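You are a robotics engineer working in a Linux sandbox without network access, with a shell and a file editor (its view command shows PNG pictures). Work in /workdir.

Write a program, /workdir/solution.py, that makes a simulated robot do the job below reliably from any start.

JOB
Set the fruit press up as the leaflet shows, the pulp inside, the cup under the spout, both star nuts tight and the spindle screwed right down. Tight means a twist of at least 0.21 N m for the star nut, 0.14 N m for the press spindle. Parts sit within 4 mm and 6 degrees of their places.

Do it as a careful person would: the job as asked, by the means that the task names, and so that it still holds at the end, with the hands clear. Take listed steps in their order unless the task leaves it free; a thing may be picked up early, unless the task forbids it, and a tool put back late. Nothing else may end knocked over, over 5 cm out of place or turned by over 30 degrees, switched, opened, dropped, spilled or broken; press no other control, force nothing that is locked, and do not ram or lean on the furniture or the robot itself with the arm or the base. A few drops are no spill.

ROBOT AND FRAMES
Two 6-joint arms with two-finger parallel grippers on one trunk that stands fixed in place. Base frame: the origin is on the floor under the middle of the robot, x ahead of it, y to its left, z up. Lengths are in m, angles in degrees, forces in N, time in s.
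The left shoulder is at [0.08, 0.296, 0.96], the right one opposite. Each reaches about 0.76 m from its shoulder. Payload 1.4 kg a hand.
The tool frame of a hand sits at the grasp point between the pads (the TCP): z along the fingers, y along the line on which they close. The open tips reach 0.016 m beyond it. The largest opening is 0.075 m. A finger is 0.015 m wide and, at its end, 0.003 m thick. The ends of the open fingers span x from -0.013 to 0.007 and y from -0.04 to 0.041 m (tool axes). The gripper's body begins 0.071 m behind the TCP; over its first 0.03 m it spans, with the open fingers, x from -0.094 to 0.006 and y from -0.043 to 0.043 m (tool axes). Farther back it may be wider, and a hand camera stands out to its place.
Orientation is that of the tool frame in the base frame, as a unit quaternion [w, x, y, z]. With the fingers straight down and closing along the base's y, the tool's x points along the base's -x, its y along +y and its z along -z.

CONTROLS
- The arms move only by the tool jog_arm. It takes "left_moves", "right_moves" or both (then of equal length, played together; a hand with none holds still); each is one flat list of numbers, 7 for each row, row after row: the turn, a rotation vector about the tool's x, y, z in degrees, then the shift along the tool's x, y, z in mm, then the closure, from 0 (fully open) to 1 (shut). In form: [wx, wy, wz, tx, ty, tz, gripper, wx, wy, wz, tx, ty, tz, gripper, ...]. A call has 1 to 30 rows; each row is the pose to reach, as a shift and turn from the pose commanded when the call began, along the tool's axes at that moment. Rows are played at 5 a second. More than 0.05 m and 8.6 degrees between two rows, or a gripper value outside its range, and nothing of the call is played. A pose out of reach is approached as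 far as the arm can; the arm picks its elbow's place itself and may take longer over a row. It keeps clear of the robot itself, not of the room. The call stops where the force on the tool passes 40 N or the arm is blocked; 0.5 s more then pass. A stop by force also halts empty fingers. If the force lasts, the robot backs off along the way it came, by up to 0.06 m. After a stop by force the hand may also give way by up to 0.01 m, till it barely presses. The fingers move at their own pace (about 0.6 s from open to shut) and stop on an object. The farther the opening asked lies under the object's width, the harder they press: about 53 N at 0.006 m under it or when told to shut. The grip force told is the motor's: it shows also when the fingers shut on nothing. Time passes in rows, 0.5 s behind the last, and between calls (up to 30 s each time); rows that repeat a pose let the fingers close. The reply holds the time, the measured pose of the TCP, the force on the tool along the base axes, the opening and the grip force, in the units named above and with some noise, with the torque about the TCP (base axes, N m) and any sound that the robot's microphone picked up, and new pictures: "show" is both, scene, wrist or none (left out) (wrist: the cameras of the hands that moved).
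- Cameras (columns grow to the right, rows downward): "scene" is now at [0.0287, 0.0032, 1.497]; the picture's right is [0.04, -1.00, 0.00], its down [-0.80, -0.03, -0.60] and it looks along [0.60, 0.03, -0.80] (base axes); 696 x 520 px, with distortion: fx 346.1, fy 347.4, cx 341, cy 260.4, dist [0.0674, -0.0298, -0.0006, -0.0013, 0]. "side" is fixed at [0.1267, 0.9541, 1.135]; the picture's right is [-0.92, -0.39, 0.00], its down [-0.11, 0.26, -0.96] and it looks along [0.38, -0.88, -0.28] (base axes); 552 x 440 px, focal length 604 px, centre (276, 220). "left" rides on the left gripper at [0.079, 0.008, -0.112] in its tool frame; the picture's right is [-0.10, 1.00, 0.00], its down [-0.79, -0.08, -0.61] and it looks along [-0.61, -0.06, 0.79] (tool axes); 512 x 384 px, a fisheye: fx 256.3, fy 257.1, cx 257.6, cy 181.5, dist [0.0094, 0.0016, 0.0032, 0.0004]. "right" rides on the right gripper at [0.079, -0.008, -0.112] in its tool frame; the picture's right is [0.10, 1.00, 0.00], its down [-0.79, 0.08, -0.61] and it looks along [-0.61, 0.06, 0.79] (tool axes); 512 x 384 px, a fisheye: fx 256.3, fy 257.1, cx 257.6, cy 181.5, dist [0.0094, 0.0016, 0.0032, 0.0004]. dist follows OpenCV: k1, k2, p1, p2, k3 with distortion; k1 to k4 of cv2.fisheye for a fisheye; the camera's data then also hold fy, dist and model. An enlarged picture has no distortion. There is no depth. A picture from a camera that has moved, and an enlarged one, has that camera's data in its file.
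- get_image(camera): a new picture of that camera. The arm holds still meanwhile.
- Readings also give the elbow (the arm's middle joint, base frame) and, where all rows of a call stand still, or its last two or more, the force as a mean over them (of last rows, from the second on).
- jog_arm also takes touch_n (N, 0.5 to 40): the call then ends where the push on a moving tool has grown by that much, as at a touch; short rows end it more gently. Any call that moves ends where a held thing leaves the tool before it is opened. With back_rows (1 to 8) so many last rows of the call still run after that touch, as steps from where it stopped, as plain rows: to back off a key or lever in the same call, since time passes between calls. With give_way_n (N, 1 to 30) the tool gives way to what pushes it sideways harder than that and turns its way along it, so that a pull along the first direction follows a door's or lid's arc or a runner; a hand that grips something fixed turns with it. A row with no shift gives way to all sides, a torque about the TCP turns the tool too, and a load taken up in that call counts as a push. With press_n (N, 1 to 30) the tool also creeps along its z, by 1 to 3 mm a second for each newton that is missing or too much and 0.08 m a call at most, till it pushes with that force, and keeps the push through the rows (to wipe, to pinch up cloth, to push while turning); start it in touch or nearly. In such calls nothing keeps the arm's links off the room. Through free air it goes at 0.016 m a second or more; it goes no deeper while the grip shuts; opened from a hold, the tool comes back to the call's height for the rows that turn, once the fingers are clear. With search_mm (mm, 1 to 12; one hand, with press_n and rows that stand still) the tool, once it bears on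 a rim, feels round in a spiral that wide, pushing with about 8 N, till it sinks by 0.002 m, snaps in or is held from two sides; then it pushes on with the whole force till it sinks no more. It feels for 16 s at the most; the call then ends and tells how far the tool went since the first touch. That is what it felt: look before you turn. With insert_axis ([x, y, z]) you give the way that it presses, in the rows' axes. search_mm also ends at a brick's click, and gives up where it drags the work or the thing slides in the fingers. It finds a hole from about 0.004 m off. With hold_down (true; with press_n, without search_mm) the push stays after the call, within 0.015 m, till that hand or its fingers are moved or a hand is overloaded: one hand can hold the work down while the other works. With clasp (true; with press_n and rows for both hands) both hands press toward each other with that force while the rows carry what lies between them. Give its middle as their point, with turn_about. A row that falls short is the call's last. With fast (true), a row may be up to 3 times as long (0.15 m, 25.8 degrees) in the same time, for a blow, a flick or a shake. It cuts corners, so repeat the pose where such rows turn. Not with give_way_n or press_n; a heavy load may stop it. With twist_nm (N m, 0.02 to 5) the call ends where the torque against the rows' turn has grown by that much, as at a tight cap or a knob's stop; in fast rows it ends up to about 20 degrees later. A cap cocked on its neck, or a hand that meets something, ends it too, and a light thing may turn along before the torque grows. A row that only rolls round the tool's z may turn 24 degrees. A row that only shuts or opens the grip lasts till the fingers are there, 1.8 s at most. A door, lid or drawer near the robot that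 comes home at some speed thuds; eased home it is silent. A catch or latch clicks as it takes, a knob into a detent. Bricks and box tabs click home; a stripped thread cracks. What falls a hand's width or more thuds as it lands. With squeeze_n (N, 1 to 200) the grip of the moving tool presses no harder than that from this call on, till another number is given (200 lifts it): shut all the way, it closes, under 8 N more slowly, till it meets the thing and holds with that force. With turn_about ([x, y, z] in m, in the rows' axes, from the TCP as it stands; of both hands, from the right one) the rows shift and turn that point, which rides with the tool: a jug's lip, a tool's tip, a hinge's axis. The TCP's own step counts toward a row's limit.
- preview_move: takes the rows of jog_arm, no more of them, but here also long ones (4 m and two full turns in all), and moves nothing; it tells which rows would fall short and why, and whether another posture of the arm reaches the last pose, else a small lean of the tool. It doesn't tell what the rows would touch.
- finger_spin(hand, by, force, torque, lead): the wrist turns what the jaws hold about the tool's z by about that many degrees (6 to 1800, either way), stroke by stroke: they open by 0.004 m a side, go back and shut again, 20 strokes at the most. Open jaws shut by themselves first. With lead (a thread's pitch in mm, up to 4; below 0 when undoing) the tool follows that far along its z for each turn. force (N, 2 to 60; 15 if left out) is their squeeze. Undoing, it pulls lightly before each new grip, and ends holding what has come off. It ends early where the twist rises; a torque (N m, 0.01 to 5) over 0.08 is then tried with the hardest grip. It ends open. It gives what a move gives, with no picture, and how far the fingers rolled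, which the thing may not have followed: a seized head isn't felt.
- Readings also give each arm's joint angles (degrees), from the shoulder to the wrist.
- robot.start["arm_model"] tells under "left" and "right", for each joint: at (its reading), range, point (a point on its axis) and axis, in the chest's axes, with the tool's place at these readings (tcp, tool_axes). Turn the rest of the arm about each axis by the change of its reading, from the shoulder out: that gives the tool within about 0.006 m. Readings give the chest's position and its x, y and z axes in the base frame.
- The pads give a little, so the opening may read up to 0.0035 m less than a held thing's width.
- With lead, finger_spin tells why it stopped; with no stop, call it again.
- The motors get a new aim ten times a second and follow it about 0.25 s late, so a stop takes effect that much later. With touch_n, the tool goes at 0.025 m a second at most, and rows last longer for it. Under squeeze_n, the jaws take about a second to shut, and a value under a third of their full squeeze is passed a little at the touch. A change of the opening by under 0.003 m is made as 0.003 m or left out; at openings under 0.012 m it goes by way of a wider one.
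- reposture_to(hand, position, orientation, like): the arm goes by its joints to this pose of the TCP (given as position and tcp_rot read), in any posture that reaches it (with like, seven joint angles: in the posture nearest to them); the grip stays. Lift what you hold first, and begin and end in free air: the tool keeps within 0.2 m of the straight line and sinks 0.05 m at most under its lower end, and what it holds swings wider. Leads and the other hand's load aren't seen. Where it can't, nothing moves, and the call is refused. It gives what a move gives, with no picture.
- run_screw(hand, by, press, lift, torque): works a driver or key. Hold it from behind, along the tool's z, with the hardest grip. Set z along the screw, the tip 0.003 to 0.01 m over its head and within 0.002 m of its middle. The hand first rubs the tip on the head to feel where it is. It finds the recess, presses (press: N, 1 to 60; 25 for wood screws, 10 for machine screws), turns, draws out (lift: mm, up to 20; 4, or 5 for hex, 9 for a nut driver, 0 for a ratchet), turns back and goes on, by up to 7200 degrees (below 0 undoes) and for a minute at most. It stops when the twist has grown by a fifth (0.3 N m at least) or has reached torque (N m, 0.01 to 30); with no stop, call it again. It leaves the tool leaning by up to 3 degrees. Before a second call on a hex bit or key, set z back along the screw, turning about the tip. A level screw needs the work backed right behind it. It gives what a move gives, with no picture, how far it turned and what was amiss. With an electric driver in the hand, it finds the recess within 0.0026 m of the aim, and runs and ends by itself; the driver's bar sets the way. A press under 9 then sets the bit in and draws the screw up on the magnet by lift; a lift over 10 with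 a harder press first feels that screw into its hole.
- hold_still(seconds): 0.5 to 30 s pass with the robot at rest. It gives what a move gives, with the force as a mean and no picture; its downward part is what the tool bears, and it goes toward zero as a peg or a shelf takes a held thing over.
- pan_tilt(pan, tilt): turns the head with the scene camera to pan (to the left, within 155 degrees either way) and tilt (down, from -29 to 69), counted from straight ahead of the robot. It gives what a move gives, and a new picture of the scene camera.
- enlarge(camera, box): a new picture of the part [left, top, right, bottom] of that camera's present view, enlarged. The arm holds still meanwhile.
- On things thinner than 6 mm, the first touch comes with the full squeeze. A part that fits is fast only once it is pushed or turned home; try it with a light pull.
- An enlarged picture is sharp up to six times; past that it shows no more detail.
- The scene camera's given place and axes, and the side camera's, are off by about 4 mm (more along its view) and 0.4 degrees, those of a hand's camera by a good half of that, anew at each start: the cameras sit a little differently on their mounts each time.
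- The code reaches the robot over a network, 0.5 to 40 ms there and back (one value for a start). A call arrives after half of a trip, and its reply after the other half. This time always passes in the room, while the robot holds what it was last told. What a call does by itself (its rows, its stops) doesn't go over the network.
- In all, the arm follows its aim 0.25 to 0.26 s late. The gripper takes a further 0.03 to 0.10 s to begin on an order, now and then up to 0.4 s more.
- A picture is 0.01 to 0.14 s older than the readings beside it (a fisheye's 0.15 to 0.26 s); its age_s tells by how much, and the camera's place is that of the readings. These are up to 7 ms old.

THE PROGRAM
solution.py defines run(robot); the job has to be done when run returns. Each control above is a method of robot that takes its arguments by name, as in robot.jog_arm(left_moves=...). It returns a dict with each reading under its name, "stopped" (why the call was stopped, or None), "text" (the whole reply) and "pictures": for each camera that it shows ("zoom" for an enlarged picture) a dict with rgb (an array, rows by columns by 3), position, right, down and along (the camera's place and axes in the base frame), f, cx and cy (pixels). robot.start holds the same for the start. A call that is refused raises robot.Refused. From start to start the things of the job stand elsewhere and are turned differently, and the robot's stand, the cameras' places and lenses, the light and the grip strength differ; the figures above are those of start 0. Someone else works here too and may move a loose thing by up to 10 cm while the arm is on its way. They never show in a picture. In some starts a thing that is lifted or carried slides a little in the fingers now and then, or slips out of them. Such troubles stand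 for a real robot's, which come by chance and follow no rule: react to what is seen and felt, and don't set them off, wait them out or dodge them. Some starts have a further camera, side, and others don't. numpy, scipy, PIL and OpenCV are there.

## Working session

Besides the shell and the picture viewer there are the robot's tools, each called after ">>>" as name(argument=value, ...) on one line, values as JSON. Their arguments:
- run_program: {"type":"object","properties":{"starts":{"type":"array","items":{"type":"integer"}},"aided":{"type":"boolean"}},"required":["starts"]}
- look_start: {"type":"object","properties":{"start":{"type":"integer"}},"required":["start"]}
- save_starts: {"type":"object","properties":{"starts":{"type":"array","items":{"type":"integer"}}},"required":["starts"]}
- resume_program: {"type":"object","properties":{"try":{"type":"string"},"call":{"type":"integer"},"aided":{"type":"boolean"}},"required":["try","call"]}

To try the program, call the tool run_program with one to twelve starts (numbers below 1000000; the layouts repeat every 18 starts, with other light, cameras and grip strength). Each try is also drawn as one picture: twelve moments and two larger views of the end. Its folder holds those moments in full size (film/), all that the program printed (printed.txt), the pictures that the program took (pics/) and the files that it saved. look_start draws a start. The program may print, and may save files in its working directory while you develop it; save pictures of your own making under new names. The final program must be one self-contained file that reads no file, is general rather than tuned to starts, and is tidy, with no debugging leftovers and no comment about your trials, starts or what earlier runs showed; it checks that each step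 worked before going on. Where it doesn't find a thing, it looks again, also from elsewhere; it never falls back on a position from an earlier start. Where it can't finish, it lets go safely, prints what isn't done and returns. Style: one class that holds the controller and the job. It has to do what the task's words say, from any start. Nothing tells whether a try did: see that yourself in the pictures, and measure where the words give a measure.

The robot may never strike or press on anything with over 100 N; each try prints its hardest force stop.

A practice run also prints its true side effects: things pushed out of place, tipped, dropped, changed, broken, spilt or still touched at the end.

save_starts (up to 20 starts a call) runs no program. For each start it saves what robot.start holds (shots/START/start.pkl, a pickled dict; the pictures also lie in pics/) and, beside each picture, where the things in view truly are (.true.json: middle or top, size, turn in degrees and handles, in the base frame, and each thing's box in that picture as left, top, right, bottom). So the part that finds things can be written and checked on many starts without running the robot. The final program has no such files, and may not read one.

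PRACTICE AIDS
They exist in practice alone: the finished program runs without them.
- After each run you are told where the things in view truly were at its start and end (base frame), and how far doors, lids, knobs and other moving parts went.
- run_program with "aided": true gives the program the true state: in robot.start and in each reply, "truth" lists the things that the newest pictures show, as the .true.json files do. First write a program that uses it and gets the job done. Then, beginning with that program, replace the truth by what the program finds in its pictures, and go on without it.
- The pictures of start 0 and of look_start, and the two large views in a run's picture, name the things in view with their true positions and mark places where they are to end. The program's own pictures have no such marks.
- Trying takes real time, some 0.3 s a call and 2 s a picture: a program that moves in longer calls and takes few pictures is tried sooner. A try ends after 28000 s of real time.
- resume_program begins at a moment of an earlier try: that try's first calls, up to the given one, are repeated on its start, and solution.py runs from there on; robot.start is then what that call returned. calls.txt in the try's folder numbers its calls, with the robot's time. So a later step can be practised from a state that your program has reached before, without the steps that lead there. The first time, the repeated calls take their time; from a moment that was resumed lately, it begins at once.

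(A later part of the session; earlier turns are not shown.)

```bash
cd /workdir; ls; ls runs | tail -20; wc -l src/*.py press.py; cat solution.py
```

```text
__pycache__
build.sh
dev.py
dev2.py
devlib.py
old
pics
press.py
runs
shots
solution.py
src
start0
tmp
024_start34
024_start35
025_start25
026_start25
027_start25
028_start25
029_start25
030_start31
031_start18
031_start25
031_start28
031_start31
031_start32
031_start33
031_start34
031_start35
031_start37
031_start38
031_start40
031_start42
   112 src/a_frames.py
   158 src/b_shapes.py
   109 src/b_z_arm.py
   212 src/c_parts.py
   292 src/d_pictures.py
   389 src/f_core.py
   227 src/g_see.py
   127 src/h_plan.py
   222 src/i_handle.py
    98 src/j_screw.py
   135 src/k_job.py
  2081 press.py
  4162 total
import sys; sys.path.insert(0,'/workdir')
from dev import *
def run(robot): go_on(boot(robot,Dev,None,9000))
```

```bash
cd /workdir; cat src/k_job.py src/i_handle.py
```

```text
    # ------------------------------------------------------------ the job

    def draw_back(self):
        """Takes the hands out of whatever they are in, and parks them."""
        for h in HANDS:
            if not self.parked(h):
                if not self.carried(h) and self.opening[h] == 0:
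                    self.set_opening(h, min(self.gap(h) + 14, FULL_OPENING))
                self.withdraw(h, 40)
                self.park(h)

    def persist(self, attempt, *args):
        """Repeats an attempt until it tells that it is done; after a mishap the hands draw back and the press is measured anew."""
        troubled = False
        for _ in range(TRIES):
            try:
                if troubled:
                    self.draw_back()
                    self.find_base()
                troubled = False
                if attempt(*args):
                    return
            except RuntimeError as trouble:
                print(f"Trying again: {trouble}.")
                troubled = True
        raise RuntimeError("too many attempts have failed")

    def sits_on(self, name, target):
        return name in self.seated and np.allclose(self.seated[name][:2, 3], target["pose"][:2, 3])

    def advance(self, name, target):
        """Takes a thing one move nearer to the target, and screws it down if it has a thread. Tells whether that is done."""
        if not self.held and not self.sits_on(name, target):
            if self.whole(name) not in self.place:
                self.find(self.whole(name))
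            if self.is_at(name, target):
                self.note_seated(name, target)
            else:
                self.take(name, *self.choose(name, target))
        if self.held:
            self.put_down()
        if self.sits_on(name, target) and kind_of(name) in THREADS:
            self.screw(name)
        return self.sits_on(name, target)

    def prepare(self):
        if not self.racked:
            self.survey()
        for h in HANDS:
            self.calibrate(h)
        if "rack" not in self.place:
            self.find("rack")
        return True

    def fit_staves(self):
        for slot in self.slot_order():
            plan = self.easiest("stave", self.takes(*self.racked), slot)
            self.persist(self.advance, plan["name"] if plan else next(iter(self.racked)), slot)

    def fit_spindle(self):
        """The spindle's heading needs a closer look than the head's before a grip is chosen."""
        self.forget("spindle")
        self.persist(self.advance, "spindle", SEATS["spindle"])

    def present_spout(self):
        """Tells whether a hand can set the cup under the spout. If none can, the press is drawn round a little by a post."""
        if any(way and way["effort"] < 2.5 for h in HANDS for way in self.ways_to_put(h, "cup", SEATS["cup"], GRIPS["cup"])):
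            return True
        base = self.place["base"]
        h = min(HANDS, key=lambda h: norm(self.shoulder[h] - self.place.get("cup", base)[:3, 3]))
        side = np.sign(apply(inv(base), self.shoulder[h])[1])
        post, options = np.array([0, side * POST_Y, 85]), []
        bases = [base @ shift(y=-side * SWIVEL_PIVOT) @ spun(2, side * a) @ shift(y=side * SWIVEL_PIVOT) for a in np.linspace(0, SWIVEL, 24)]
        for grip in grips(post, range(0, 360, 10), range(54, 85, 6), 14, 34):
            tools = [frame(apply(B, post * MM) - apply(base, post * MM)) @ base @ grip["pose"] for B in bases]
            ends = np.array([[tools[k] @ shift(z=-40), tools[k]] for k in (0, -1)])
            effort = self.efforts(h, ends[:1], np.array([34])) + self.efforts(h, ends[1:], np.array([34]), ["base", *self.seated])
            options.append((effort[0] + abs((base @ grip["pose"])[:3, 2] @ base[:3, 0]), grip, tools))
        effort, grip, tools = min(options, key=lambda option: option[0])
        if effort == np.inf:
            raise RuntimeError("neither the spout nor a post is within reach")
        self.opening[h] = grip["opening"]
        self.go(h, self.joints_at(h, tools[0] @ shift(z=-40)))
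        self.glide(h, tools[0], 6)
        if self.grasp(h, grip, 15):
            self.play(h, self.joints_at(h, tools), 3, free=False)
            self.put_base(frame((self.tool(h) - tools[-1])[:3, 3] * [1, 1, 0]) @ bases[-1])
            self.loosen_base(6.0, 4.0)
            self.set_opening(h, grip["opening"])
        self.glide(h, self.tool(h) @ shift(z=-40), 6, free=False)
        self.park(h)
        self.find_base()
        return False

    def fit_cup(self):
        self.persist(self.present_spout)
        self.persist(self.advance, "cup", SEATS["cup"])

    def steps(self):
        def fitting(name, target=None):
            return functools.partial(self.persist, self.advance, name, target or SEATS[name])

        return [("finding the parts", functools.partial(self.persist, self.prepare)), ("the strainer", fitting("strainer")),
                ("the pulp", fitting("parcel")), ("the staves", self.fit_staves), ("the hoop", fitting("hoop")),
                ("the pressing plate", fitting("plate")), ("the cross beam", fitting("beam")),
                ("the first star nut", fitting("nut0", STUDS[0])), ("the second star nut", fitting("nut1", STUDS[1])),
                ("the spindle", self.fit_spindle), ("the cup", self.fit_cup)]

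    def let_go(self):
        """Sets down what is held and takes the hands away."""
        self.draw_back()
        if self.held:
            self.held["stops"] = self.spots(self.held["name"])
            self.put_down()
            self.draw_back()

    def run(self):
        steps = self.steps()
        try:
            while steps:
                steps[0][1]()
                steps.pop(0)
        except Exception as trouble:
            print(f"Stopped: {trouble}. Not done: {', '.join(name for name, _ in steps)}.")
        else:
            print("The press is set up.")
        try:
            self.let_go()
        except Exception as trouble:
            print(f"The hands are not clear: {trouble}.")


def run(robot):
    FruitPress(robot).run()

    # ------------------------------------------------------------ taking and putting

    def close(self, h, squeeze):
        """Shuts the jaws until they stand still; gives their gap."""
        self.opening[h] = 0.0
        for _ in range(6):
            before = self.gap(h)
            self.send(h, [self.aim[h]] * 2, squeeze_n=squeeze)
            if self.last[h + "_grasp_force"] > 0.6 * min(squeeze, 30) or abs(self.gap(h) - before) < 0.2:
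                break
        return self.gap(h)

    def grasp(self, h, grip, squeeze):
        """Shuts the jaws. Tells whether they hold something as wide as the grip expects; if not, they open again."""
        if max(-5, -0.7 * grip["width"]) < self.close(h, squeeze) - grip["width"] < 4.5:
            return True
        self.set_opening(h, grip["opening"])
        return False

    def lose(self, name, why):
        """Gives up a thing's place, so that it will be looked for."""
        self.trace(name, self.place[name])
        self.forget(name)
        raise RuntimeError(f"the {name} {why}")

    def look_at(self, h, name):
        """Measures a thing with the hand's camera; one that is not where it was thought to be is given up."""
        whole = self.whole(name)
        pic = self.picture(h, np.vstack([self.bounds(name, margin=0.025), self.bounds(whole)]))
        if name in self.seated:
            self.sight_base(pic)
        lever = (self.place[whole][:3, 3] - self.bounds(whole).mean(0)) * [1, 1, 0]
        fit = self.measure(pic, whole, self.place[whole], doubt((5, 5, 2), (0.4, 0.4, 2.5), lever=lever) / (1 + 8 * (name in self.seated)))
        if fit["share"] < 0.45 + SOFTNESS.get(name, 0):
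            self.lose(whole, "is not where it was")
        self.put(whole, fit["frame"])

    def reach_around(self, h, name, grip):
        """Brings the open jaws down around a thing, to the tool frame grip in the thing's own. Gives the pads' miss."""
        pads = shift(*PAD)
        self.go(h, self.joints_at(h, raised(self.place[name] @ grip, HOVER)))
        for attempt in range(3):
            self.look_at(h, name)
            goal = self.place[name] @ grip
            over = min(HOVER - 10, 10 + (self.bounds(name)[:, 2].max() - (goal @ pads)[2, 3]) / MM)
            self.glide(h, raised(goal, over), 9)
            self.settle(h, raised(goal, over) @ pads, spread((2, 2, 3), 2.5), pads, 3)
            self.glide(h, goal, 6, free=False)
            if (self.tool(h) @ pads)[2, 3] - (goal @ pads)[2, 3] < (4 + 2 * attempt) * MM:
                self.settle(h, goal @ pads, spread((1.5, 1.5, 1.2), 2), pads, 3)
                return inv(self.tool(h) @ pads) @ goal @ pads
            self.glide(h, raised(goal, HOVER), 9)
        self.lose(name, "is in the fingers' way")

    def take(self, name, plan, stop):
        """Takes a thing up as planned, in order to bring it to stop."""
        h, grip = plan["hand"], plan["grip"]
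        self.opening[h] = grip["opening"]
        self.tried.append((name, h, grip["pose"]))
        miss = self.reach_around(h, name, plan["take"] @ grip["pose"])
        if not self.grasp(h, grip, SQUEEZE.get(kind_of(name), 40)):
            self.lose(name, "is not between the fingers")
        held_at = shift(*PAD) @ frame(miss[:3, 3] * [1, 0, 1], rot(rotvec(miss) * [0, 1, 0])) @ inv(grip["pose"] @ shift(*PAD))
        self.held = {"name": name, "hand": h, "weight": WEIGHT.get(kind_of(name), 0.3), "gap": self.gap(h), "opening": grip["opening"],
                     "wobble": np.array(grip["wobble"]), "grip": held_at, "share": 0.0,
                     "stops": itertools.chain([stop, stop], self.spots(name))}
        self.held["doubt"] = self.slip((1.5, 1.0, 1.5), 1.0)
        self.trace(name, self.place[name])
        self.trace(name, self.target_frame(stop))
        self.forget(name)
        self.glide(h, raised(self.tool(h), HOVER), 10, rest=0, free=False)

    def held_frame(self):
        return self.tool(self.held["hand"]) @ self.held["grip"]

    def slip(self, mm, wobbles):
        """The doubt, in the tool's axes, about a held thing that may have shifted and rocked so much between the pads."""
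        return doubt(mm, wobbles * self.held["wobble"], lever=self.held["grip"][:3, 3] - PAD * MM)

    def measure_held(self, pic):
        """Improves what is known of how the thing is held. One that does not fit there may have slid down or tipped."""
        held, tool = self.held, self.tool(self.held["hand"])
        axes = np.kron(np.eye(2), tool[:3, :3])
        fit = self.measure(pic, held["name"], self.held_frame(), axes @ held["doubt"] @ axes.T)
        if fit["share"] < 0.85:
            down = np.r_[tool[2, :3] * [1, 0, 1], 0, 0, 0] * 5 * MM
            wide = held["doubt"] + np.outer(down, down) + self.slip((1.5, 0.3, 1.5), np.array([1, 4, 1]))
            slid = self.measure(pic, held["name"], self.held_frame(), axes @ wide @ axes.T)
            fit = slid if quality(slid) > quality(fit) + 0.1 else fit
        if fit["share"] > max(0.4, held["share"] - 0.15):
            held["grip"], held["doubt"], held["share"] = inv(tool) @ fit["frame"], axes.T @ fit["doubt"] @ axes, fit["share"]
        held["doubt"], held["share"] = held["doubt"] + self.slip(0.25, 0.2), held["share"] - 0.08

    def picture_with_press(self, h, name, T):
        return self.picture(h, np.vstack([self.bounds(name, T, 0.008), apply(self.place["base"], around(0.062, RING_TOP * MM))]))

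    def look_in_hand(self, with_press):
        """Measures the held thing, and the press if that is where it goes, in one picture."""
        h, name = self.held["hand"], self.held["name"]
        if with_press:
            pic = self.picture_with_press(h, name, self.held_frame())
            if not self.sight_base(pic) and not self.sight_base(self.picture(h, self.bounds("base"))):
                raise RuntimeError("the press is not where it was")
            pic["frame"] = self.camera_at(pic, self.cal)
        else:
            pic = self.picture(h, self.bounds(name, self.held_frame(), 0.008))
        self.measure_held(pic)

    def barest_posture(self, h, goal):
        """The posture on the way to goal in which the least clutter shows behind the held thing."""
        path, outline = self.route(h, goal), self.bounds(self.held["name"], self.held["grip"], 0.006)[::4]
        things = [(self.shape_of(n)["solids"], T, -4 * MM) for n, T in self.place.items()] + [([PLATFORM], np.eye(4), 0.0)]
        behind = self.camera_place[h] + 6 * (outline - self.camera_place[h])
        bare = [unblocked(apply(T, behind), apply(T, self.camera_place[h]), things).mean() for T in self.tools_at(h, path)]
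        return path[np.argmax(bare + np.linspace(0, 0.05, len(path)))]

    def seen_inside(self, home, entry):
        """Tells whether a picture shows the held thing within its guide, which ends at the frame home."""
        pic = self.picture_with_press(self.held["hand"], self.held["name"], self.held_frame())
        base = self.measure(pic, "base", self.place["base"], doubt(2, 0.5))
        part = self.measure(pic, self.held["name"], self.held_frame(), doubt((1, 1, 2), 1.5))
        off = gap_to(home, self.place["base"] @ inv(base["frame"]) @ part["frame"])[:3] / MM
        return min(base["share"], part["share"]) > 0.4 and off[2] < entry - 4.2 and norm(off[:2]) < 2.5

    def lower(self, target, plan):
        """Brings the held thing into its place.

        The camera is least sure along its line of sight, so a thing that does not enter is offered again along that line.
        """
        h, name = self.held["hand"], self.held["name"]
        entry, inside, on_press = target["entry"], max(plan["drop"], target["entry"] - 6), not target.get("loose")

        def part_at(*offset):
            return self.beside(target, offset) @ plan["put"]

        def tool_at(*offset):
            return part_at(*offset) @ inv(self.held["grip"])

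        def sinks_to(z, slack):
            self.glide(h, tool_at(*spot, z), 4, free=False, press=0.5)
            short = (self.held_frame()[2, 3] - part_at(*spot, z)[2, 3]) / MM
            return short < slack or self.seen_inside(part_at(target["slide"], 0, 0), entry)

        self.go(h, self.barest_posture(h, self.joints_at(h, tool_at(*plan["approach"][0]))))
        self.look_in_hand(False)
        self.go(h, self.joints_at(h, tool_at(*plan["approach"][0])))
        self.look_in_hand(on_press)
        for offset in plan["approach"][1:]:
            self.glide(h, tool_at(*offset), 7, rest=0)
        sight = unit(apply(inv(self.target_frame(target)) @ tool_at(0, 0, 0), self.camera_place[h])[:2])
        tolerance = spread((target["play"], target["play"], 1.2), (1.2, 1.2, 1.5 if self.shape_of(name)["period"] else 20))
        for attempt, along in enumerate((0, 0, 1.8, -1.8, 3.4, -3.4)):
            spot = sight * along + (target["slide"], 0)
            self.glide(h, tool_at(*spot, entry + 3), 7)
            self.look_in_hand(on_press)
            self.settle(h, part_at(*spot, entry + 3), tolerance, self.held["grip"])
            if not entry:
                self.settle(h, part_at(*spot, -0.5), tolerance, self.held["grip"], 3)
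                return
            entered = sinks_to(inside, 1.8)
            if not entered and attempt:
                circle = [part_at(*p) @ spun(2, target["rock"] * (-1) ** (k // 2)) @ inv(self.held["grip"])
                          for k, p in enumerate(around(1.8, inside - 2, spot, 12))]
                self.play(h, self.joints_at(h, circle), free=False, press=1.0)
                entered = sinks_to(inside, 1.8)
            if entered and (inside == plan["drop"] or sinks_to(plan["drop"], 2.5)):
                if target["slide"]:
                    self.glide(h, tool_at(-1.5, 0, 0), 3, free=False, press=0.5)
                return
            self.loosen_base()
            self.held["doubt"] = self.held["doubt"] + self.slip((0.7, 0.2, 0.7), 0.8)
        raise RuntimeError(f"the {name} does not go in")

    def release(self, T):
        """Lets the held thing go, which then is expected at T, and draws the hand back."""
        h, name, opening = self.held["hand"], self.held["name"], self.held["opening"]
        self.place[name], self.held = T, None
        self.set_opening(h, opening)
        self.withdraw(h)

    def withdraw(self, h, height=30):
        """Takes the hand straight up, or back along its fingers where that leaves more room."""
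        T = self.tool(h)
        ways = [raised(T, height), raised(T, height / 2) @ shift(z=-height / 2), T @ shift(z=-height), raised(T, height / 3), T]
        for goal in ways:
            path = self.line_to(h, goal, 9)
            clear = self.clearance(h, [self.joints(h), *path], self.opening[h] or self.gap(h), carried=self.carried(h))
            if self.room_in_joints(h, path).min() > 0 and clear[1:].min() > min(clear[0], 0) - 1.5 * MM:
                self.play(h, path, 3)
                return

    def is_at(self, name, target):
        return norm(gap_to(self.place[name], self.target_frame(target))[:3]) < 3.5 * MM and lean(self.place[name]) < 5

    def sits(self, h, name, target):
        """Looks whether a thing just let go is in its place."""
        pic = self.picture_with_press(h, name, self.place[name])
        self.loosen_base()
        self.sight_base(pic)
        return self.sight(pic, name, self.target_frame(target), 0.45) and self.is_at(name, target)

    def note_seated(self, name, target):
        self.seated[name] = target["pose"]
        self.put_base(self.place["base"])

    def put_down(self):
        """Brings the held thing to the stop that it was taken for; when that has failed twice, to a free spot."""
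        h, name = self.held["hand"], self.held["name"]
        for stop in self.held["stops"]:
            plan = self.way_to_put_held(stop)
            if plan:
                break
        else:
            raise RuntimeError(f"there is no room to put the {name} down")
        self.lower(stop, plan)
        self.release(self.target_frame(stop))
        if not stop.get("loose"):
            if not self.sits(h, name, stop):
                self.forget(name)
                raise RuntimeError(f"the {name} is not seen in its place")
            self.note_seated(name, stop)
```

```bash
cd /workdir; cat src/f_core.py src/g_see.py
```

```text
# ---------------------------------------------------------------- the controller and the job

# What is calibrated. For each arm: its joints' zero errors, their backlash, its camera's mount, its own stand, and
# what error is left in the present posture. Then the scene camera's mount and the place of the base.
ZERO, LASH, MOUNT, STAND, DRIFT = ({h: np.arange(6) + 6 * k + 30 * i for i, h in enumerate(HANDS)} for k in range(5))
MOUNT["scene"], BASE = np.arange(60, 66), np.arange(66, 72)
DRIFT_SPREAD = spread(0.35, 0.05)
PARK = {h: np.radians([60 * SIDE[h], -15, 110, 80, 0, 0]) for h in HANDS}
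PLATFORM = prism(oblong(-400, 160, -440, 440), 0, 850)
# The arms stop where, by their readings, they come this near to the platform.
GUARD = 0.017
NO_GAP = 0.03
HOVER = 44.0
EASY = 5.0
TRIES = 8
HEAD_VIEWS = ((0, 56), (20, 50), (-20, 50))
LOOSE = ("rack", "beam", "plate", "hoop", "strainer", "parcel", "block", "cup", "spindle", "nut0", "nut1")


class FruitPress:
    """A step that cannot be done raises RuntimeError."""

    def __init__(self, robot):
        self.robot = robot
        self.random = np.random.default_rng(0)
        chest = np.array(robot.start["chest position"])
        self.shoulder = {h: chest + [0.06, 0.3 * SIDE[h], 0] for h in HANDS}
        arm = np.r_[np.radians([1.5, 1.2, 1.2, 2.5, 2.5, 2.5, 0.12, 0.08, 0.06, 0.06, 0.08, 0.1]), spread(2, 0.3),
                    spread((5, 5, 3), (0.5, 0.6, 0.1)), DRIFT_SPREAD]
        self.cal = np.zeros(72)
        self.cal_doubt = np.diag(np.r_[arm, arm, spread((4, 4, 6), 0.4), spread((50, 50, 6), (0.03, 0.03, 10))] ** 2)
        self.calibrated = set()
        self.read, self.q = {}, {}
        self.lash_side = {h: np.zeros(6) for h in HANDS}
        self.note(robot.start)
        self.aim = dict(self.q)
        self.lag = {h: np.stack([np.radians([0, -0.25, -0.15, 0, 0, 0]), JOINT_FRICTION], 1) for h in HANDS}
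        self.lag_doubt = {h: np.tile(np.diag(np.radians([0.2, 0.25]) ** 2), (6, 1, 1)) for h in HANDS}
        self.opening = {h: FULL_OPENING for h in HANDS}
        self.lens = {c: dict(robot.start["pictures"][c]) for c in (*HANDS, "scene")}
        self.camera_place = {h: apply(inv(self.read[h]), self.lens[h]["position"]) for h in HANDS}
        for c in self.lens:
            self.locate_camera(c, self.lens[c])
        self.place = {}
        self.shapes = dict(SHAPES)
        self.table = 0.74
        self.ground = None
        self.held = None
        self.seated = {}
        self.racked = {}
        self.traces = {}
        self.tried = []
        self.adrift = set()

    # ------------------------------------------------------------ readings and calibration

    def note(self, reply):
        self.last = reply
        for h in HANDS:
            self.read[h] = frame(reply[h + "_position"], Rotation.from_quat(np.roll(reply[h + "_tcp_rot"], -1)).as_matrix())
            self.follow(h, joints_for(self.shoulder[h], self.read[h]))
        return reply

    def follow(self, h, q):
        """Notes that the motors have gone on to q: backlash is taken up and the error left over fades."""
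        step, self.q[h] = q - self.q.get(h, q), q
        self.lash_side[h] = np.clip(self.lash_side[h] + step / math.radians(0.15), -1, 1)
        keep = math.exp(-max(0.0, math.degrees(norm(step)) - 0.3) / 25)
        self.cal[DRIFT[h]] *= keep
        self.cal_doubt[DRIFT[h]] *= keep
        self.cal_doubt[:, DRIFT[h]] *= keep
        self.cal_doubt[DRIFT[h], DRIFT[h]] += (1 - keep ** 2) * DRIFT_SPREAD ** 2

    def joints(self, h):
        """Where the joints truly are."""
        return self.q[h] + self.cal[ZERO[h]] - self.cal[LASH[h]] * self.lash_side[h]

    def stand(self, h, cal=None):
        """Takes frames from where the arm's model has them to where they are."""
        return nudged(frame(self.shoulder[h]), (self.cal if cal is None else cal)[STAND[h]]) @ frame(-self.shoulder[h])

    def tools_at(self, h, Q):
        return self.stand(h) @ chain(self.shoulder[h], Q)[0]

    def tool(self, h):
        return nudged(self.tools_at(h, self.joints(h)), self.cal[DRIFT[h]])

    def joints_at(self, h, T):
        return joints_for(self.shoulder[h], inv(self.stand(h)) @ np.asarray(T))

    def room_in_joints(self, h, Q):
        return np.minimum(joint_room(Q - self.cal[ZERO[h]]), np.degrees(Q[..., 2] - JOINT_LOW[2]) / 3)

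    def gap(self, h):
        return self.last[h + "_finger_gap"] / MM

    def locate_camera(self, camera, pic):
        """Notes what is needed to place a picture's camera under any calibration."""
        pic["camera"], pic["given"] = camera, camera_frame(pic)
        if camera in HANDS:
            pic["given"] = frame(self.camera_place[camera], self.read[camera][:3, :3].T @ pic["given"][:3, :3])
            pic["q"], pic["lash_side"] = self.q[camera], self.lash_side[camera]
        pic["frame"] = self.camera_at(pic, self.cal)
        return pic

    def camera_at(self, pic, cal):
        h = pic["camera"]
        if h == "scene":
            A = np.kron(np.eye(2), self.lens[h]["given"][:3, :3])
            return nudged(pic["given"], A @ cal[MOUNT[h]])
        T = self.stand(h, cal) @ chain(self.shoulder[h], pic["q"] + cal[ZERO[h]] - cal[LASH[h]] * pic["lash_side"])[0]
        return nudged(T, cal[DRIFT[h]]) @ nudged(pic["given"], cal[MOUNT[h]])

    def apparent_base(self, pic, cal):
        """Where the base would seem to be in the picture if cal were the truth, and how that changes with cal."""
        def seems(x):
            return pic["frame"] @ inv(self.camera_at(pic, x)) @ nudged(self.place["base"], x[BASE])

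        h, T, J = pic["camera"], seems(cal), np.zeros((6, len(cal)))
        for i in np.r_[MOUNT[h], BASE, (*ZERO[h], *LASH[h], *STAND[h], *DRIFT[h]) if h in HANDS else ()].astype(int):
            J[:, i] = gap_to(T, seems(cal + 1e-5 * (np.arange(len(cal)) == i))) * 1e5
        return T, J

    def sight_base(self, pic, least=0.42):
        """Measures the base in the picture and improves the calibration by it. Tells whether it was seen."""
        expected, J = self.apparent_base(pic, self.cal)
        S = J @ self.cal_doubt @ J.T
        width = float(np.sqrt(np.trace(S[:3, :3])))
        model, blockers = self.model_of("base"), self.blockers(pic, *self.parts_of("base"))
        for _ in range(1 if width < 0.003 else 4):
            fit = best_fit(pic, model, expected, 2 * S + doubt(0.7, 0.15), blockers, self.random)
            if fit["share"] > least:
                break
        else:
            return False
        noise = np.linalg.inv(fit["information"] + np.linalg.inv(doubt(30, 10))) + doubt((0.2, 0.2, 0.5), 0.1, pic["frame"])
        cal = self.cal
        for _ in range(3 if width > 0.003 else 1):
            expected, J = self.apparent_base(pic, cal) if cal is not self.cal else (expected, J)
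            K = self.cal_doubt @ J.T @ np.linalg.inv(J @ self.cal_doubt @ J.T + noise)
            cal = self.cal + K @ (gap_to(expected, fit["frame"]) + J @ (cal - self.cal))
        self.cal_doubt = self.cal_doubt - K @ J @ self.cal_doubt
        self.cal_doubt = (self.cal_doubt + self.cal_doubt.T) / 2
        self.put_base(nudged(self.place["base"], cal[BASE]))
        self.cal, self.cal[BASE] = cal, 0
        pic["frame"] = self.camera_at(pic, self.cal)
        return True

    def loosen_base(self, mm=0.2, deg=0.1):
        """Allows for the base having been pushed by about so much."""
        self.cal_doubt[BASE, BASE] += spread((mm, mm, 0), (0, 0, deg)) ** 2

    def put_base(self, T):
        """Notes the base's place, with all that sits on it; the table's height goes by it."""
        for name in self.place:
            self.place[name] = frame((T[2, 3] - self.table) * UP) @ self.place[name]
        self.place["base"], self.table = T, T[2, 3]
        self.place.update({name: T @ seat for name, seat in self.seated.items()})

    # ------------------------------------------------------------ moving

    def friction(self, h, q):
        """How far each joint trails its aim; the shoulder's friction grows with the reach."""
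        reach = UPPER_ARM * math.sin(q[1]) + FOREARM * math.sin(q[1] + q[2] - FOREARM_KINK)
        return self.lag[h][:, 1] + np.radians([0, 1.7 * (reach - 0.36), 0, 0, 0, 0])

    def sag(self, h, q, force, point):
        """How much farther the joints must be aimed to exert this force at a point (in the tool's frame)."""
        J = jacobian(self.shoulder[h], q, apply(chain(self.shoulder[h], q)[0], point))
        return J[:3].T @ force / JOINT_STIFFNESS

    def play(self, h, path, rest=0, press=0.0, free=True, **options):
        """Takes the arm along a path of joint angles, aiming beyond it by what friction and load hold it back.

        rest rows are added at the end, press newtons push downward there, and free tells that nothing is touched.
        """
        q, way, side, aims = self.joints(h), np.zeros(6), self.lash_side[h], []
        for k, goal in enumerate(path):
            way = np.clip(way + (goal - q) / math.radians(0.08), -1, 1)
            side = np.clip(side + (goal - q) / math.radians(0.15), -1, 1)
            q = goal
            lift = (self.held["weight"] if self.held and self.held["hand"] == h else 0.0) - press * (k + 1) / len(path)
            point = self.held["grip"][:3, 3] if self.held else np.zeros(3)
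            aims.append(goal - self.cal[ZERO[h]] + self.cal[LASH[h]] * side + self.lag[h][:, 0] + self.friction(h, goal) * way
                        + (self.sag(h, goal, lift * UP, point) if lift else 0))
        done = self.send(h, aims + aims[-1:] * rest, path, **options)
        if done and free and rest >= 2:
            self.learn_lag(h, way, path[-1] - self.joints(h))
        return done

    def send(self, h, aims, path=(), **options):
        """Plays the aims as rows, with more rows where a step is too long. Tells whether it got to their end."""
        rows = [(self.aim[h], chain(self.shoulder[h], self.aim[h])[0])]
        for aim in np.clip(aims, JOINT_LOW - 0.02, JOINT_HIGH + 0.02):
            start, step = rows[-1][0], gap_to(rows[-1][1], chain(self.shoulder[h], aim)[0])
            n = max(1, math.ceil(max(norm(step[:3]) / 0.047, math.degrees(norm(step[3:])) / 8.2) / (2 if options.get("fast") else 1)))
            rows += [(q, chain(self.shoulder[h], q)[0]) for q in np.linspace(start, aim, n + 1)[1:]]
        for q in path[2:-3]:
            self.follow(h, q - self.cal[ZERO[h]])
        for first in range(1, len(rows), 30):
            chunk, origin = rows[first:first + 30], inv(rows[first - 1][1])
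            moves = [np.r_[np.degrees(rotvec(origin @ T)), (origin @ T)[:3, 3] / MM, 1 - self.opening[h] / FULL_OPENING] for _, T in chunk]
            reply = self.robot.jog_arm(**{h + "_moves": np.ravel(moves).tolist()}, **options)
            self.aim[h] = chunk[-1][0]
            stopped = bool(reply["stopped"]) or "as far as the arm can" in reply["text"]
            if stopped or first + 30 >= len(rows):
                self.note(reply)
            if stopped:
                self.aim[h] = self.q[h]
                self.fix_aim(h)
            if self.carried(h) and self.gap(h) < max(0.4 * self.held["gap"], self.held["gap"] - 12):
                name, self.held = self.held["name"], None
                self.trace(name, flat(*self.tool(h)[:2, 3], self.table) @ self.rests(name)[0])
                raise RuntimeError(f"the {name} slipped out of the fingers")
            if stopped:
                return False
        return True

    def fix_aim(self, h):
        """A stop leaves the motors aiming at an unknown pose; this gives them the one noted as their aim."""
        T = chain(self.shoulder[h], self.aim[h])[0]
        try:
            self.note(self.robot.reposture_to(hand=h, position=T[:3, 3].tolist(), like=self.last[h + "_joint angles"],
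                                              orientation=np.roll(Rotation.from_matrix(T[:3, :3]).as_quat(), 1).tolist()))
            self.adrift.discard(h)
        except self.robot.Refused:
            self.adrift.add(h)

    def learn_lag(self, h, way, miss):
        """Improves each moved joint's bias and friction by how far it fell short."""
        for j in np.flatnonzero((np.abs(way) > 0.99) & (np.abs(miss) < math.radians(2.5))):
            P, row = self.lag_doubt[h][j] + np.diag(np.radians([0.07, 0.04]) ** 2), np.array([1, way[j]])
            K = P @ row / (row @ P @ row + JOINT_SCATTER[j] ** 2)
            lag = self.lag[h][j] + K * np.clip(miss[j], -0.01, 0.01)
            self.lag[h][j] = np.clip(lag, [-0.01, 0.6 * JOINT_FRICTION[j]], [0.01, 1.6 * JOINT_FRICTION[j]])
            self.lag_doubt[h][j] = P - np.outer(K, row @ P)

    def line_to(self, h, T, step=12.0):
        """Joint angles along the straight way of the tool to T, about step millimetres apart and easing off at the end."""
        start, drift = self.tools_at(h, self.joints(h)), self.cal[DRIFT[h]]
        way = gap_to(start, nudged(T, -drift))
        n = max(2, math.ceil(1.3 * max(norm(way[:3]) / MM / step, math.degrees(norm(way[3:])) / 6)))
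        return self.joints_at(h, [nudged(start, way * math.sin(math.pi / 2 * k / n)) for k in range(1, n + 1)])

    def glide(self, h, T, step=12.0, rest=3, **options):
        path = self.line_to(h, T, step)
        if self.room_in_joints(h, path).min() < min(0.0, self.room_in_joints(h, self.joints(h))) - 1:
            raise RuntimeError("a straight move is out of reach")
        return self.play(h, path, rest, **options)

    def settle(self, h, goal, tolerance, point=np.eye(4), tries=5):
        """Brings a frame that rides with the tool to goal, moving only those joints that are worth their scatter."""
        for _ in range(tries):
            q, now = self.joints(h), self.tool(h) @ point
            error = gap_to(now, goal) / tolerance
            if norm(error[:2]) < 1 and np.abs(error).max() < 1:
                return True
            J, choices = jacobian(self.shoulder[h], q, apply(inv(self.stand(h)), now[:3, 3])) / tolerance[:, None], []
            for moved in map(np.array, itertools.product((0, 1), repeat=6)):
                A = J * moved
                step = np.linalg.solve(A.T @ A + 50 * np.eye(6), A.T @ error)
                step *= np.abs(step) > math.radians(0.08)
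                choices.append((np.sum((error - J @ step) ** 2) + np.sum((J * JOINT_SCATTER * (step != 0)) ** 2), step))
            step = min(choices, key=lambda c: c[0])[1]
            if not step.any():
                break
            self.play(h, [q + step / 2, q + step], 3)
        return np.abs(gap_to(self.tool(h) @ point, goal) / tolerance).max() < 2

    def come_to_rest(self, h):
        """Waits until the arm has stopped swinging."""
        for _ in range(12):
            before = self.q[h]
            self.note(self.robot.hold_still(seconds=0.5))
            if np.abs(self.q[h] - before).max() < math.radians(0.15):
                break

    def set_opening(self, h, opening, **options):
        self.opening[h] = opening
< truncated lines 282-352 >
... at in ([0.5], [0, 1], [0, 0.5, 1])]
        best = (np.inf,)
        for k in range(len(options) + 250):
            vias = options[k] if k < len(options) else best[2] + self.random.normal(0, 0.1, best[2].shape) * (self.random.random(best[2].shape) < 0.4)
            vias = np.clip(vias, JOINT_LOW + [0.08, 0.08, 0.2, 0.08, 0.08, 0.08] + self.cal[ZERO[h]], JOINT_HIGH - 0.08 + self.cal[ZERO[h]])
            path = self.joint_path(h, [start, *vias, goal])
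            fine = np.vstack([path, (path[1:] + path[:-1]) / 2])
            away = np.linalg.norm(self.tools_at(h, fine)[:, :3, 3] - ends_at[:, None], axis=2)
            need = np.minimum(0.02 if h in self.calibrated else 0.029, (ends[:, None] - 0.002 + 0.15 * away).min(0))
            short = (need - self.clearance(h, fine, opening, carried=carried)).clip(0)
            if short.max() < (1 if k < len(options) else 2.5) * MM:
                return path
            if len(vias) > 1 and short.sum() < best[0]:
                best = (short.sum(), short.max(), vias, path)
        if best[1] > 8 * MM:
            raise RuntimeError("there is no clear way for the arm")
        return best[3]

    def travel(self, h, goal, rest):
        for _ in range(3):
            if h in self.adrift:
                self.fix_aim(h)
            if self.play(h, self.route(h, goal), rest):
                return
        raise RuntimeError("the arm is blocked")

    def go(self, h, goal, rest=4):
        """Takes the arm to the posture goal, after parking the other one."""
        self.park(HANDS[h == "left"])
        self.travel(h, goal, rest)

    def parked(self, h):
        return np.abs(self.q[h] - PARK[h]).max() < math.radians(10)

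    def park(self, *hands):
        for h in hands:
            if not self.parked(h):
                self.travel(h, PARK[h] + self.cal[ZERO[h]], 0)

    # ------------------------------------------------------------ seeing

    def picture(self, camera, P=None):
        """A new picture of the camera, enlarged on the points P if there are any."""
        lens = self.lens[camera]
        if camera in HANDS:
            self.come_to_rest(camera)
        if P is None:
            return self.locate_camera(camera, dict(self.robot.get_image(camera=camera)["pictures"][camera]))
        now = dict(lens, q=self.q.get(camera), lash_side=self.lash_side.get(camera))
        U, size = pixels(dict(lens, frame=self.camera_at(now, self.cal)), P), np.array(lens["rgb"].shape[1::-1])
        low, high = U.min(0).clip(0, size), U.max(0).clip(0, size)
        box = np.clip(max((high - low) / (1, 1 if camera in HANDS else 0.75)) + 16, 100, 300) * np.array([1, 0.75])
        corner = np.clip((low + high - box) / 2, 0, size - box)
        reply = self.robot.enlarge(camera=camera, box=[int(v) for v in (*corner, *(corner + box))])
        return self.locate_camera(camera, dict(reply["pictures"]["zoom"]))

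    def bounds(self, name, T=None, margin=0.0):
        """Points that span a thing, with a margin."""
        P = self.shape_of(name)["edges"][:, :3]
        return apply(self.place[name] if T is None else T, P + margin * unit(P - P.mean(0)))

    def blockers(self, pic, *names):
        """What may hide the things named in a picture."""
        out = [(self.shape_of(n)["solids"], T, -0.5 * MM) for n, T in self.place.items() if n not in names and n != "leaflet"]
        if pic["camera"] == "scene":
            out.append(([PLATFORM], np.eye(4), -4 * MM))
        else:
            h = pic["camera"]
            out.append((hand_solids(self.gap(h)), self.tool(h), -1.5 * MM))
            if self.carried(h) and self.held["name"] not in names:
                out.append((self.shape_of(self.held["name"])["solids"], self.tool(h) @ self.held["grip"], -2 * MM))
        return out

    def viewpoints(self, h, point, reach=(0.26, 0.36), skip=()):
        """Clear postures from which the hand's camera has the point in view, at a distance within reach."""
        n, yaw = 400, heading(point - self.shoulder[h])
        frames = []
        for turn, tilt, roll, angle, d in self.random.uniform((-110, -10, -20, 14, reach[0]), (110, 45, 20, 24, reach[1]), (n, 5)):
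            sight = self.camera_place[h] + d * spun(1, -angle)[:3, 2]
            frames.append(hand_frame(point, yaw + turn, tilt) @ spun(0, roll) @ frame(-sight))
        Q, frames = self.joints_at(h, frames), np.array(frames)
        good = np.flatnonzero(self.room_in_joints(h, Q) > 8)
        good = good[self.clearance(h, Q[good], FULL_OPENING, carried=self.carried(h)) >= 0.029] if len(good) else good
        blockers = [(self.shape_of(name)["solids"], T, -5 * MM) for name, T in self.place.items() if name not in skip]
        return Q[[i for i in good if not skip or unblocked(point[None], apply(frames[i], self.camera_place[h]), blockers)[0]]]

    def calibrate(self, h):
        """Looks at the base from postures that differ as much as they can."""
        if h in self.calibrated:
            return
        self.park(HANDS[h == "left"])
        middle = apply(self.place["base"], [0.02, 0, 0.05])
        Q = self.viewpoints(h, middle)
        weights = np.array([3, 1.5, 1, 1.5, 1.5, 0.6])
        visited, seen = [], 0
        for _ in range(10):
            if seen == 6 or not len(Q):
                break
            apart = [np.linalg.norm((Q - q) * weights, axis=1) for q in visited]
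            visited.append(Q[np.argmax(np.min(apart, 0)) if visited else np.argmin(np.abs(Q - Q.mean(0)).sum(1))])
            self.go(h, visited[-1], 5)
            before = {name: inv(self.place["base"]) @ T for name, T in self.place.items()}
            seen += self.sight_base(self.picture(h, middle + around(0.125, 0)), 0.6)
            self.place = {name: self.place["base"] @ T for name, T in before.items()}
        if seen < 3:
            raise RuntimeError(f"the {h} hand's camera does not find the base")
        self.calibrated.add(h)

    def rests(self, name):
        """The ways in which a thing may lie on the table."""
        return RESTS.get(kind_of(name), [np.eye(4)])[:None if name in self.traces else 1]

    def whole(self, name):
        """The thing with which this one is measured."""
        return "rack" if name in self.racked else name

    def parts_of(self, name):
        """A thing with those others that are measured as one with it."""
        return (name, *{"rack": self.racked, "base": [n for n in ("hoop", "beam") if n in self.seated]}.get(name, ()))

    def model_of(self, name):
        if name == "rack":
            return rack_shape(self.racked.values())
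        return joined(self.shape_of(name), [(self.shape_of(n), self.seated[n]) for n in self.parts_of(name)[1:]])

    def overlaps(self, name, T):
        """Tells whether the thing at T would lie within another one."""
        for other, B in self.place.items():
            if other not in self.parts_of(name):
                for a, b, between in ((name, other, inv(B) @ T), (other, name, inv(T) @ B)):
                    P = np.vstack([np.zeros((0, 3))] + [P for _, P in self.shape_of(a)["inside"]])
                    if np.any(distance(self.shape_of(b)["solids"], apply(between, P)) < -3 * MM):
                        return True
        return False

    def search(self, pics, names, lenience=0.0, where=slice(None)):
        """Searches the free table in the pictures for the things named and notes their places; the best fits come first."""
        ground, found = self.ground[where] * [1, 1, 0] + self.table * UP, []
        for pic, name in itertools.product(pics, {kind_of(n): n for n in names}.values()):
            others = [(self.shape_of(n)["solids"], T, 0.0) for n, T in self.place.items()] + [([PLATFORM], np.eye(4), 0.0)]
            found += [(score, kind_of(name), T) for score, T in
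                      find_thing(pic, self.model_of(name), self.rests(name), ground, others, self.blockers(pic), self.random)]
        for score, kind, T in sorted(found, key=lambda f: -f[0]):
            name = next((n for n in names if kind_of(n) == kind and n not in self.place), None)
            if name and score >= BELIEF.get(kind, 1.15) - lenience and not self.overlaps(name, T):
                self.put(name, T)
        return all(name in self.place for name in names)

    def measure(self, pic, name, prior, covariance):
        return measured(pic, self.model_of(name), prior, covariance, self.blockers(pic, *self.parts_of(name)), self.random)

    def sight(self, pic, name, T, least=0.5):
        """Looks for a thing at T, then farther around, and notes where it is. Tells whether it was seen.

        Away from the press it can only have shifted and turned on the table.
        """
        on_press = norm((T - self.place["base"])[:2, 3]) < 0.12
        for mm, up, tilt, more in ((1.5, 2.5, 1.5, 0.0), (3, 7, 4, 0.15), (7, 10, 9, 0.25)):
            fit = self.measure(pic, name, T, doubt((mm, mm, up), (tilt, tilt, mm)) if on_press else doubt((2 * mm, 2 * mm, 1.5), (0.4, 0.4, mm)))
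            twin = any(kind_of(n) == kind_of(name) and norm((B - fit["frame"])[:3, 3]) < 0.014 for n, B in self.place.items() if n != name)
            if fit["share"] > least + max(more, SOFTNESS.get(name, 0)) and (not more or fit["merit"] > 0.6) and not twin:
                self.put(name, fit["frame"])
                return True
        return False

    def put(self, name, T):
        """Notes a thing's place, with what it holds."""
        if name == "base":
            self.put_base(T)
        self.place[name] = T
        if name == "rack":
            self.place.update({stave: T @ RACK_POCKETS[k] for stave, k in self.racked.items()})

    def forget(self, name):
        for part in self.parts_of(name):
            self.place.pop(part, None)
        self.racked.pop(name, None)
        self.seated.pop(name, None)

    def trace(self, name, T):
        """Notes a place at which to look first if the thing goes missing."""
        self.traces[name] = [T, *[B for B in self.traces.get(name, []) if norm((T - B)[:3, 3]) > 0.004][:2]]

    def overview(self, pan, tilt):
        reply = self.note(self.robot.pan_tilt(pan=pan, tilt=tilt))
        self.lens["scene"] = dict(reply["pictures"]["scene"], given=camera_frame(reply["pictures"]["scene"]))
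        return self.locate_camera("scene", self.lens["scene"])

    def tiles(self):
        """Enlarged pictures from the head of the table around the base."""
        middle = self.place["base"][:3, 3]
        return [self.picture("scene", middle + points(xs, [y - 0.2, y + 0.2], [0]))
                for xs in ((-0.25, 0.06), (-0.02, 0.36)) for y in (0.3, 0, -0.32)]

    def find_base(self):
        """Measures the press from the head, searching for it if it is not where it was. Gives the head's picture."""
        for view in HEAD_VIEWS:
            pic, place = self.overview(*view), dict(self.place)
            self.loosen_base(1.0, 0.5)
            seen = "base" in place and self.sight_base(self.picture("scene", self.bounds("base")), 0.5)
            if not seen:
                self.ground = table_top(pic, self.table) if "base" not in place else self.ground
                self.place = {name: T for name, T in place.items() if name not in ("base", *self.seated)}
                self.loosen_base(8.0, 4.0)
                seen = self.search([pic], ["base"]) and self.sight_base(self.picture("scene", self.bounds("base")), 0.5)
            if seen:
                pic["frame"] = self.camera_at(pic, self.cal)
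                return pic
            self.place = place
        raise RuntimeError("the press base is not to be seen")

    def survey(self):
        """Parks the arms and finds the things from the head."""
        for h in HANDS:
            self.play(h, self.joint_path(h, [self.joints(h), np.r_[self.joints(h)[0], PARK[h][1:]], PARK[h]]))
        pic = self.find_base()
        self.racked = {f"stave{k}": k for k in range(len(RACK_POCKETS))}
        pics = self.tiles()
        self.search([pic], ["rack", "beam"])
        self.search(pics, [n for n in LOOSE if n not in self.place and kind_of(n) not in ("nut", "spindle")])
        self.shapes["leaflet"] = leaflet_shape(pic, self.place["base"], self.blockers(pic))
        self.place["leaflet"] = flat(0, 0, self.table)
        self.search(pics, ["spindle"])
        self.search(pics, ["nut0", "nut1"])
        for name in [n for n in LOOSE if n not in self.place]:
            any(self.search([self.picture("scene", point + around(0.08, 0))], [name], 0.0, self.near(point, 0.04))
                for point in self.likely_spots(pics, name))

    def near(self, point, within):
        return np.linalg.norm((self.ground - point)[:, :2], axis=1) < within

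    def inspect(self, name, point, within):
        """Looks with a hand's camera for a thing near a point: at its traces there, and on the table."""
        for h in sorted(HANDS, key=lambda h: norm(point - self.shoulder[h])):
            Q = self.viewpoints(h, point + 0.02 * UP, (0.2, 0.3), [name])
            if len(Q):
                steepness = unit([apply(T, self.camera_place[h]) - point for T in self.tools_at(h, Q)])[:, 2]
                self.go(h, Q[np.argmax(steepness + 0.1 * self.random.random(len(Q)))], 5)
                pic = self.picture(h, point + np.vstack([around(within + 0.03, 0), around(within + 0.03, 0.04)]))
                return (any(self.sight(pic, name, T) for T in self.traces.get(name, []) if norm(T[:3, 3] - point) < within)
                        or self.search([pic], [name], 0.15, self.near(point, within)))
        return False

    def likely_spots(self, pics, name):
        """The points on the table, best first, where something in the pictures resembles the thing."""
        where = np.ones(len(self.ground), bool)
        for _ in range(3):
            if not self.search(pics, [name], 0.3, where):
                return
            point = np.r_[self.bounds(name).mean(0)[:2], self.table]
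            where &= ~self.near(point, 0.03)
            self.forget(name)
            yield point

    def find(self, name):
        """Looks for a thing with the hands: where it seems to be from the head, where it was, and where the head cannot see."""
        self.park(*HANDS)
        pic, traces, base = self.find_base(), self.traces.get(name, []), self.place["base"][:3, 3]
        likely = [T[:3, 3] for T in traces if self.sight(self.picture("scene", self.bounds(name, T, 0.02)), name, T, 0.6)]
        self.forget(name)
        unseen = [(0.22, y, self.table) for y in (0, 0.15, -0.15, 0.3, -0.3)] + [base + p for p in around(0.17, 0, n=6)]
        spots = itertools.chain(((point, 0.06) for point in itertools.chain(likely, self.likely_spots([*self.tiles(), pic], name))),
                                ((np.array(point), 0.11) for point in [T[:3, 3] for T in traces] * 2 + unseen))
        if not any(self.inspect(name, point, within) for point, within in spots):
            raise RuntimeError(f"the {name} is not to be found")
```

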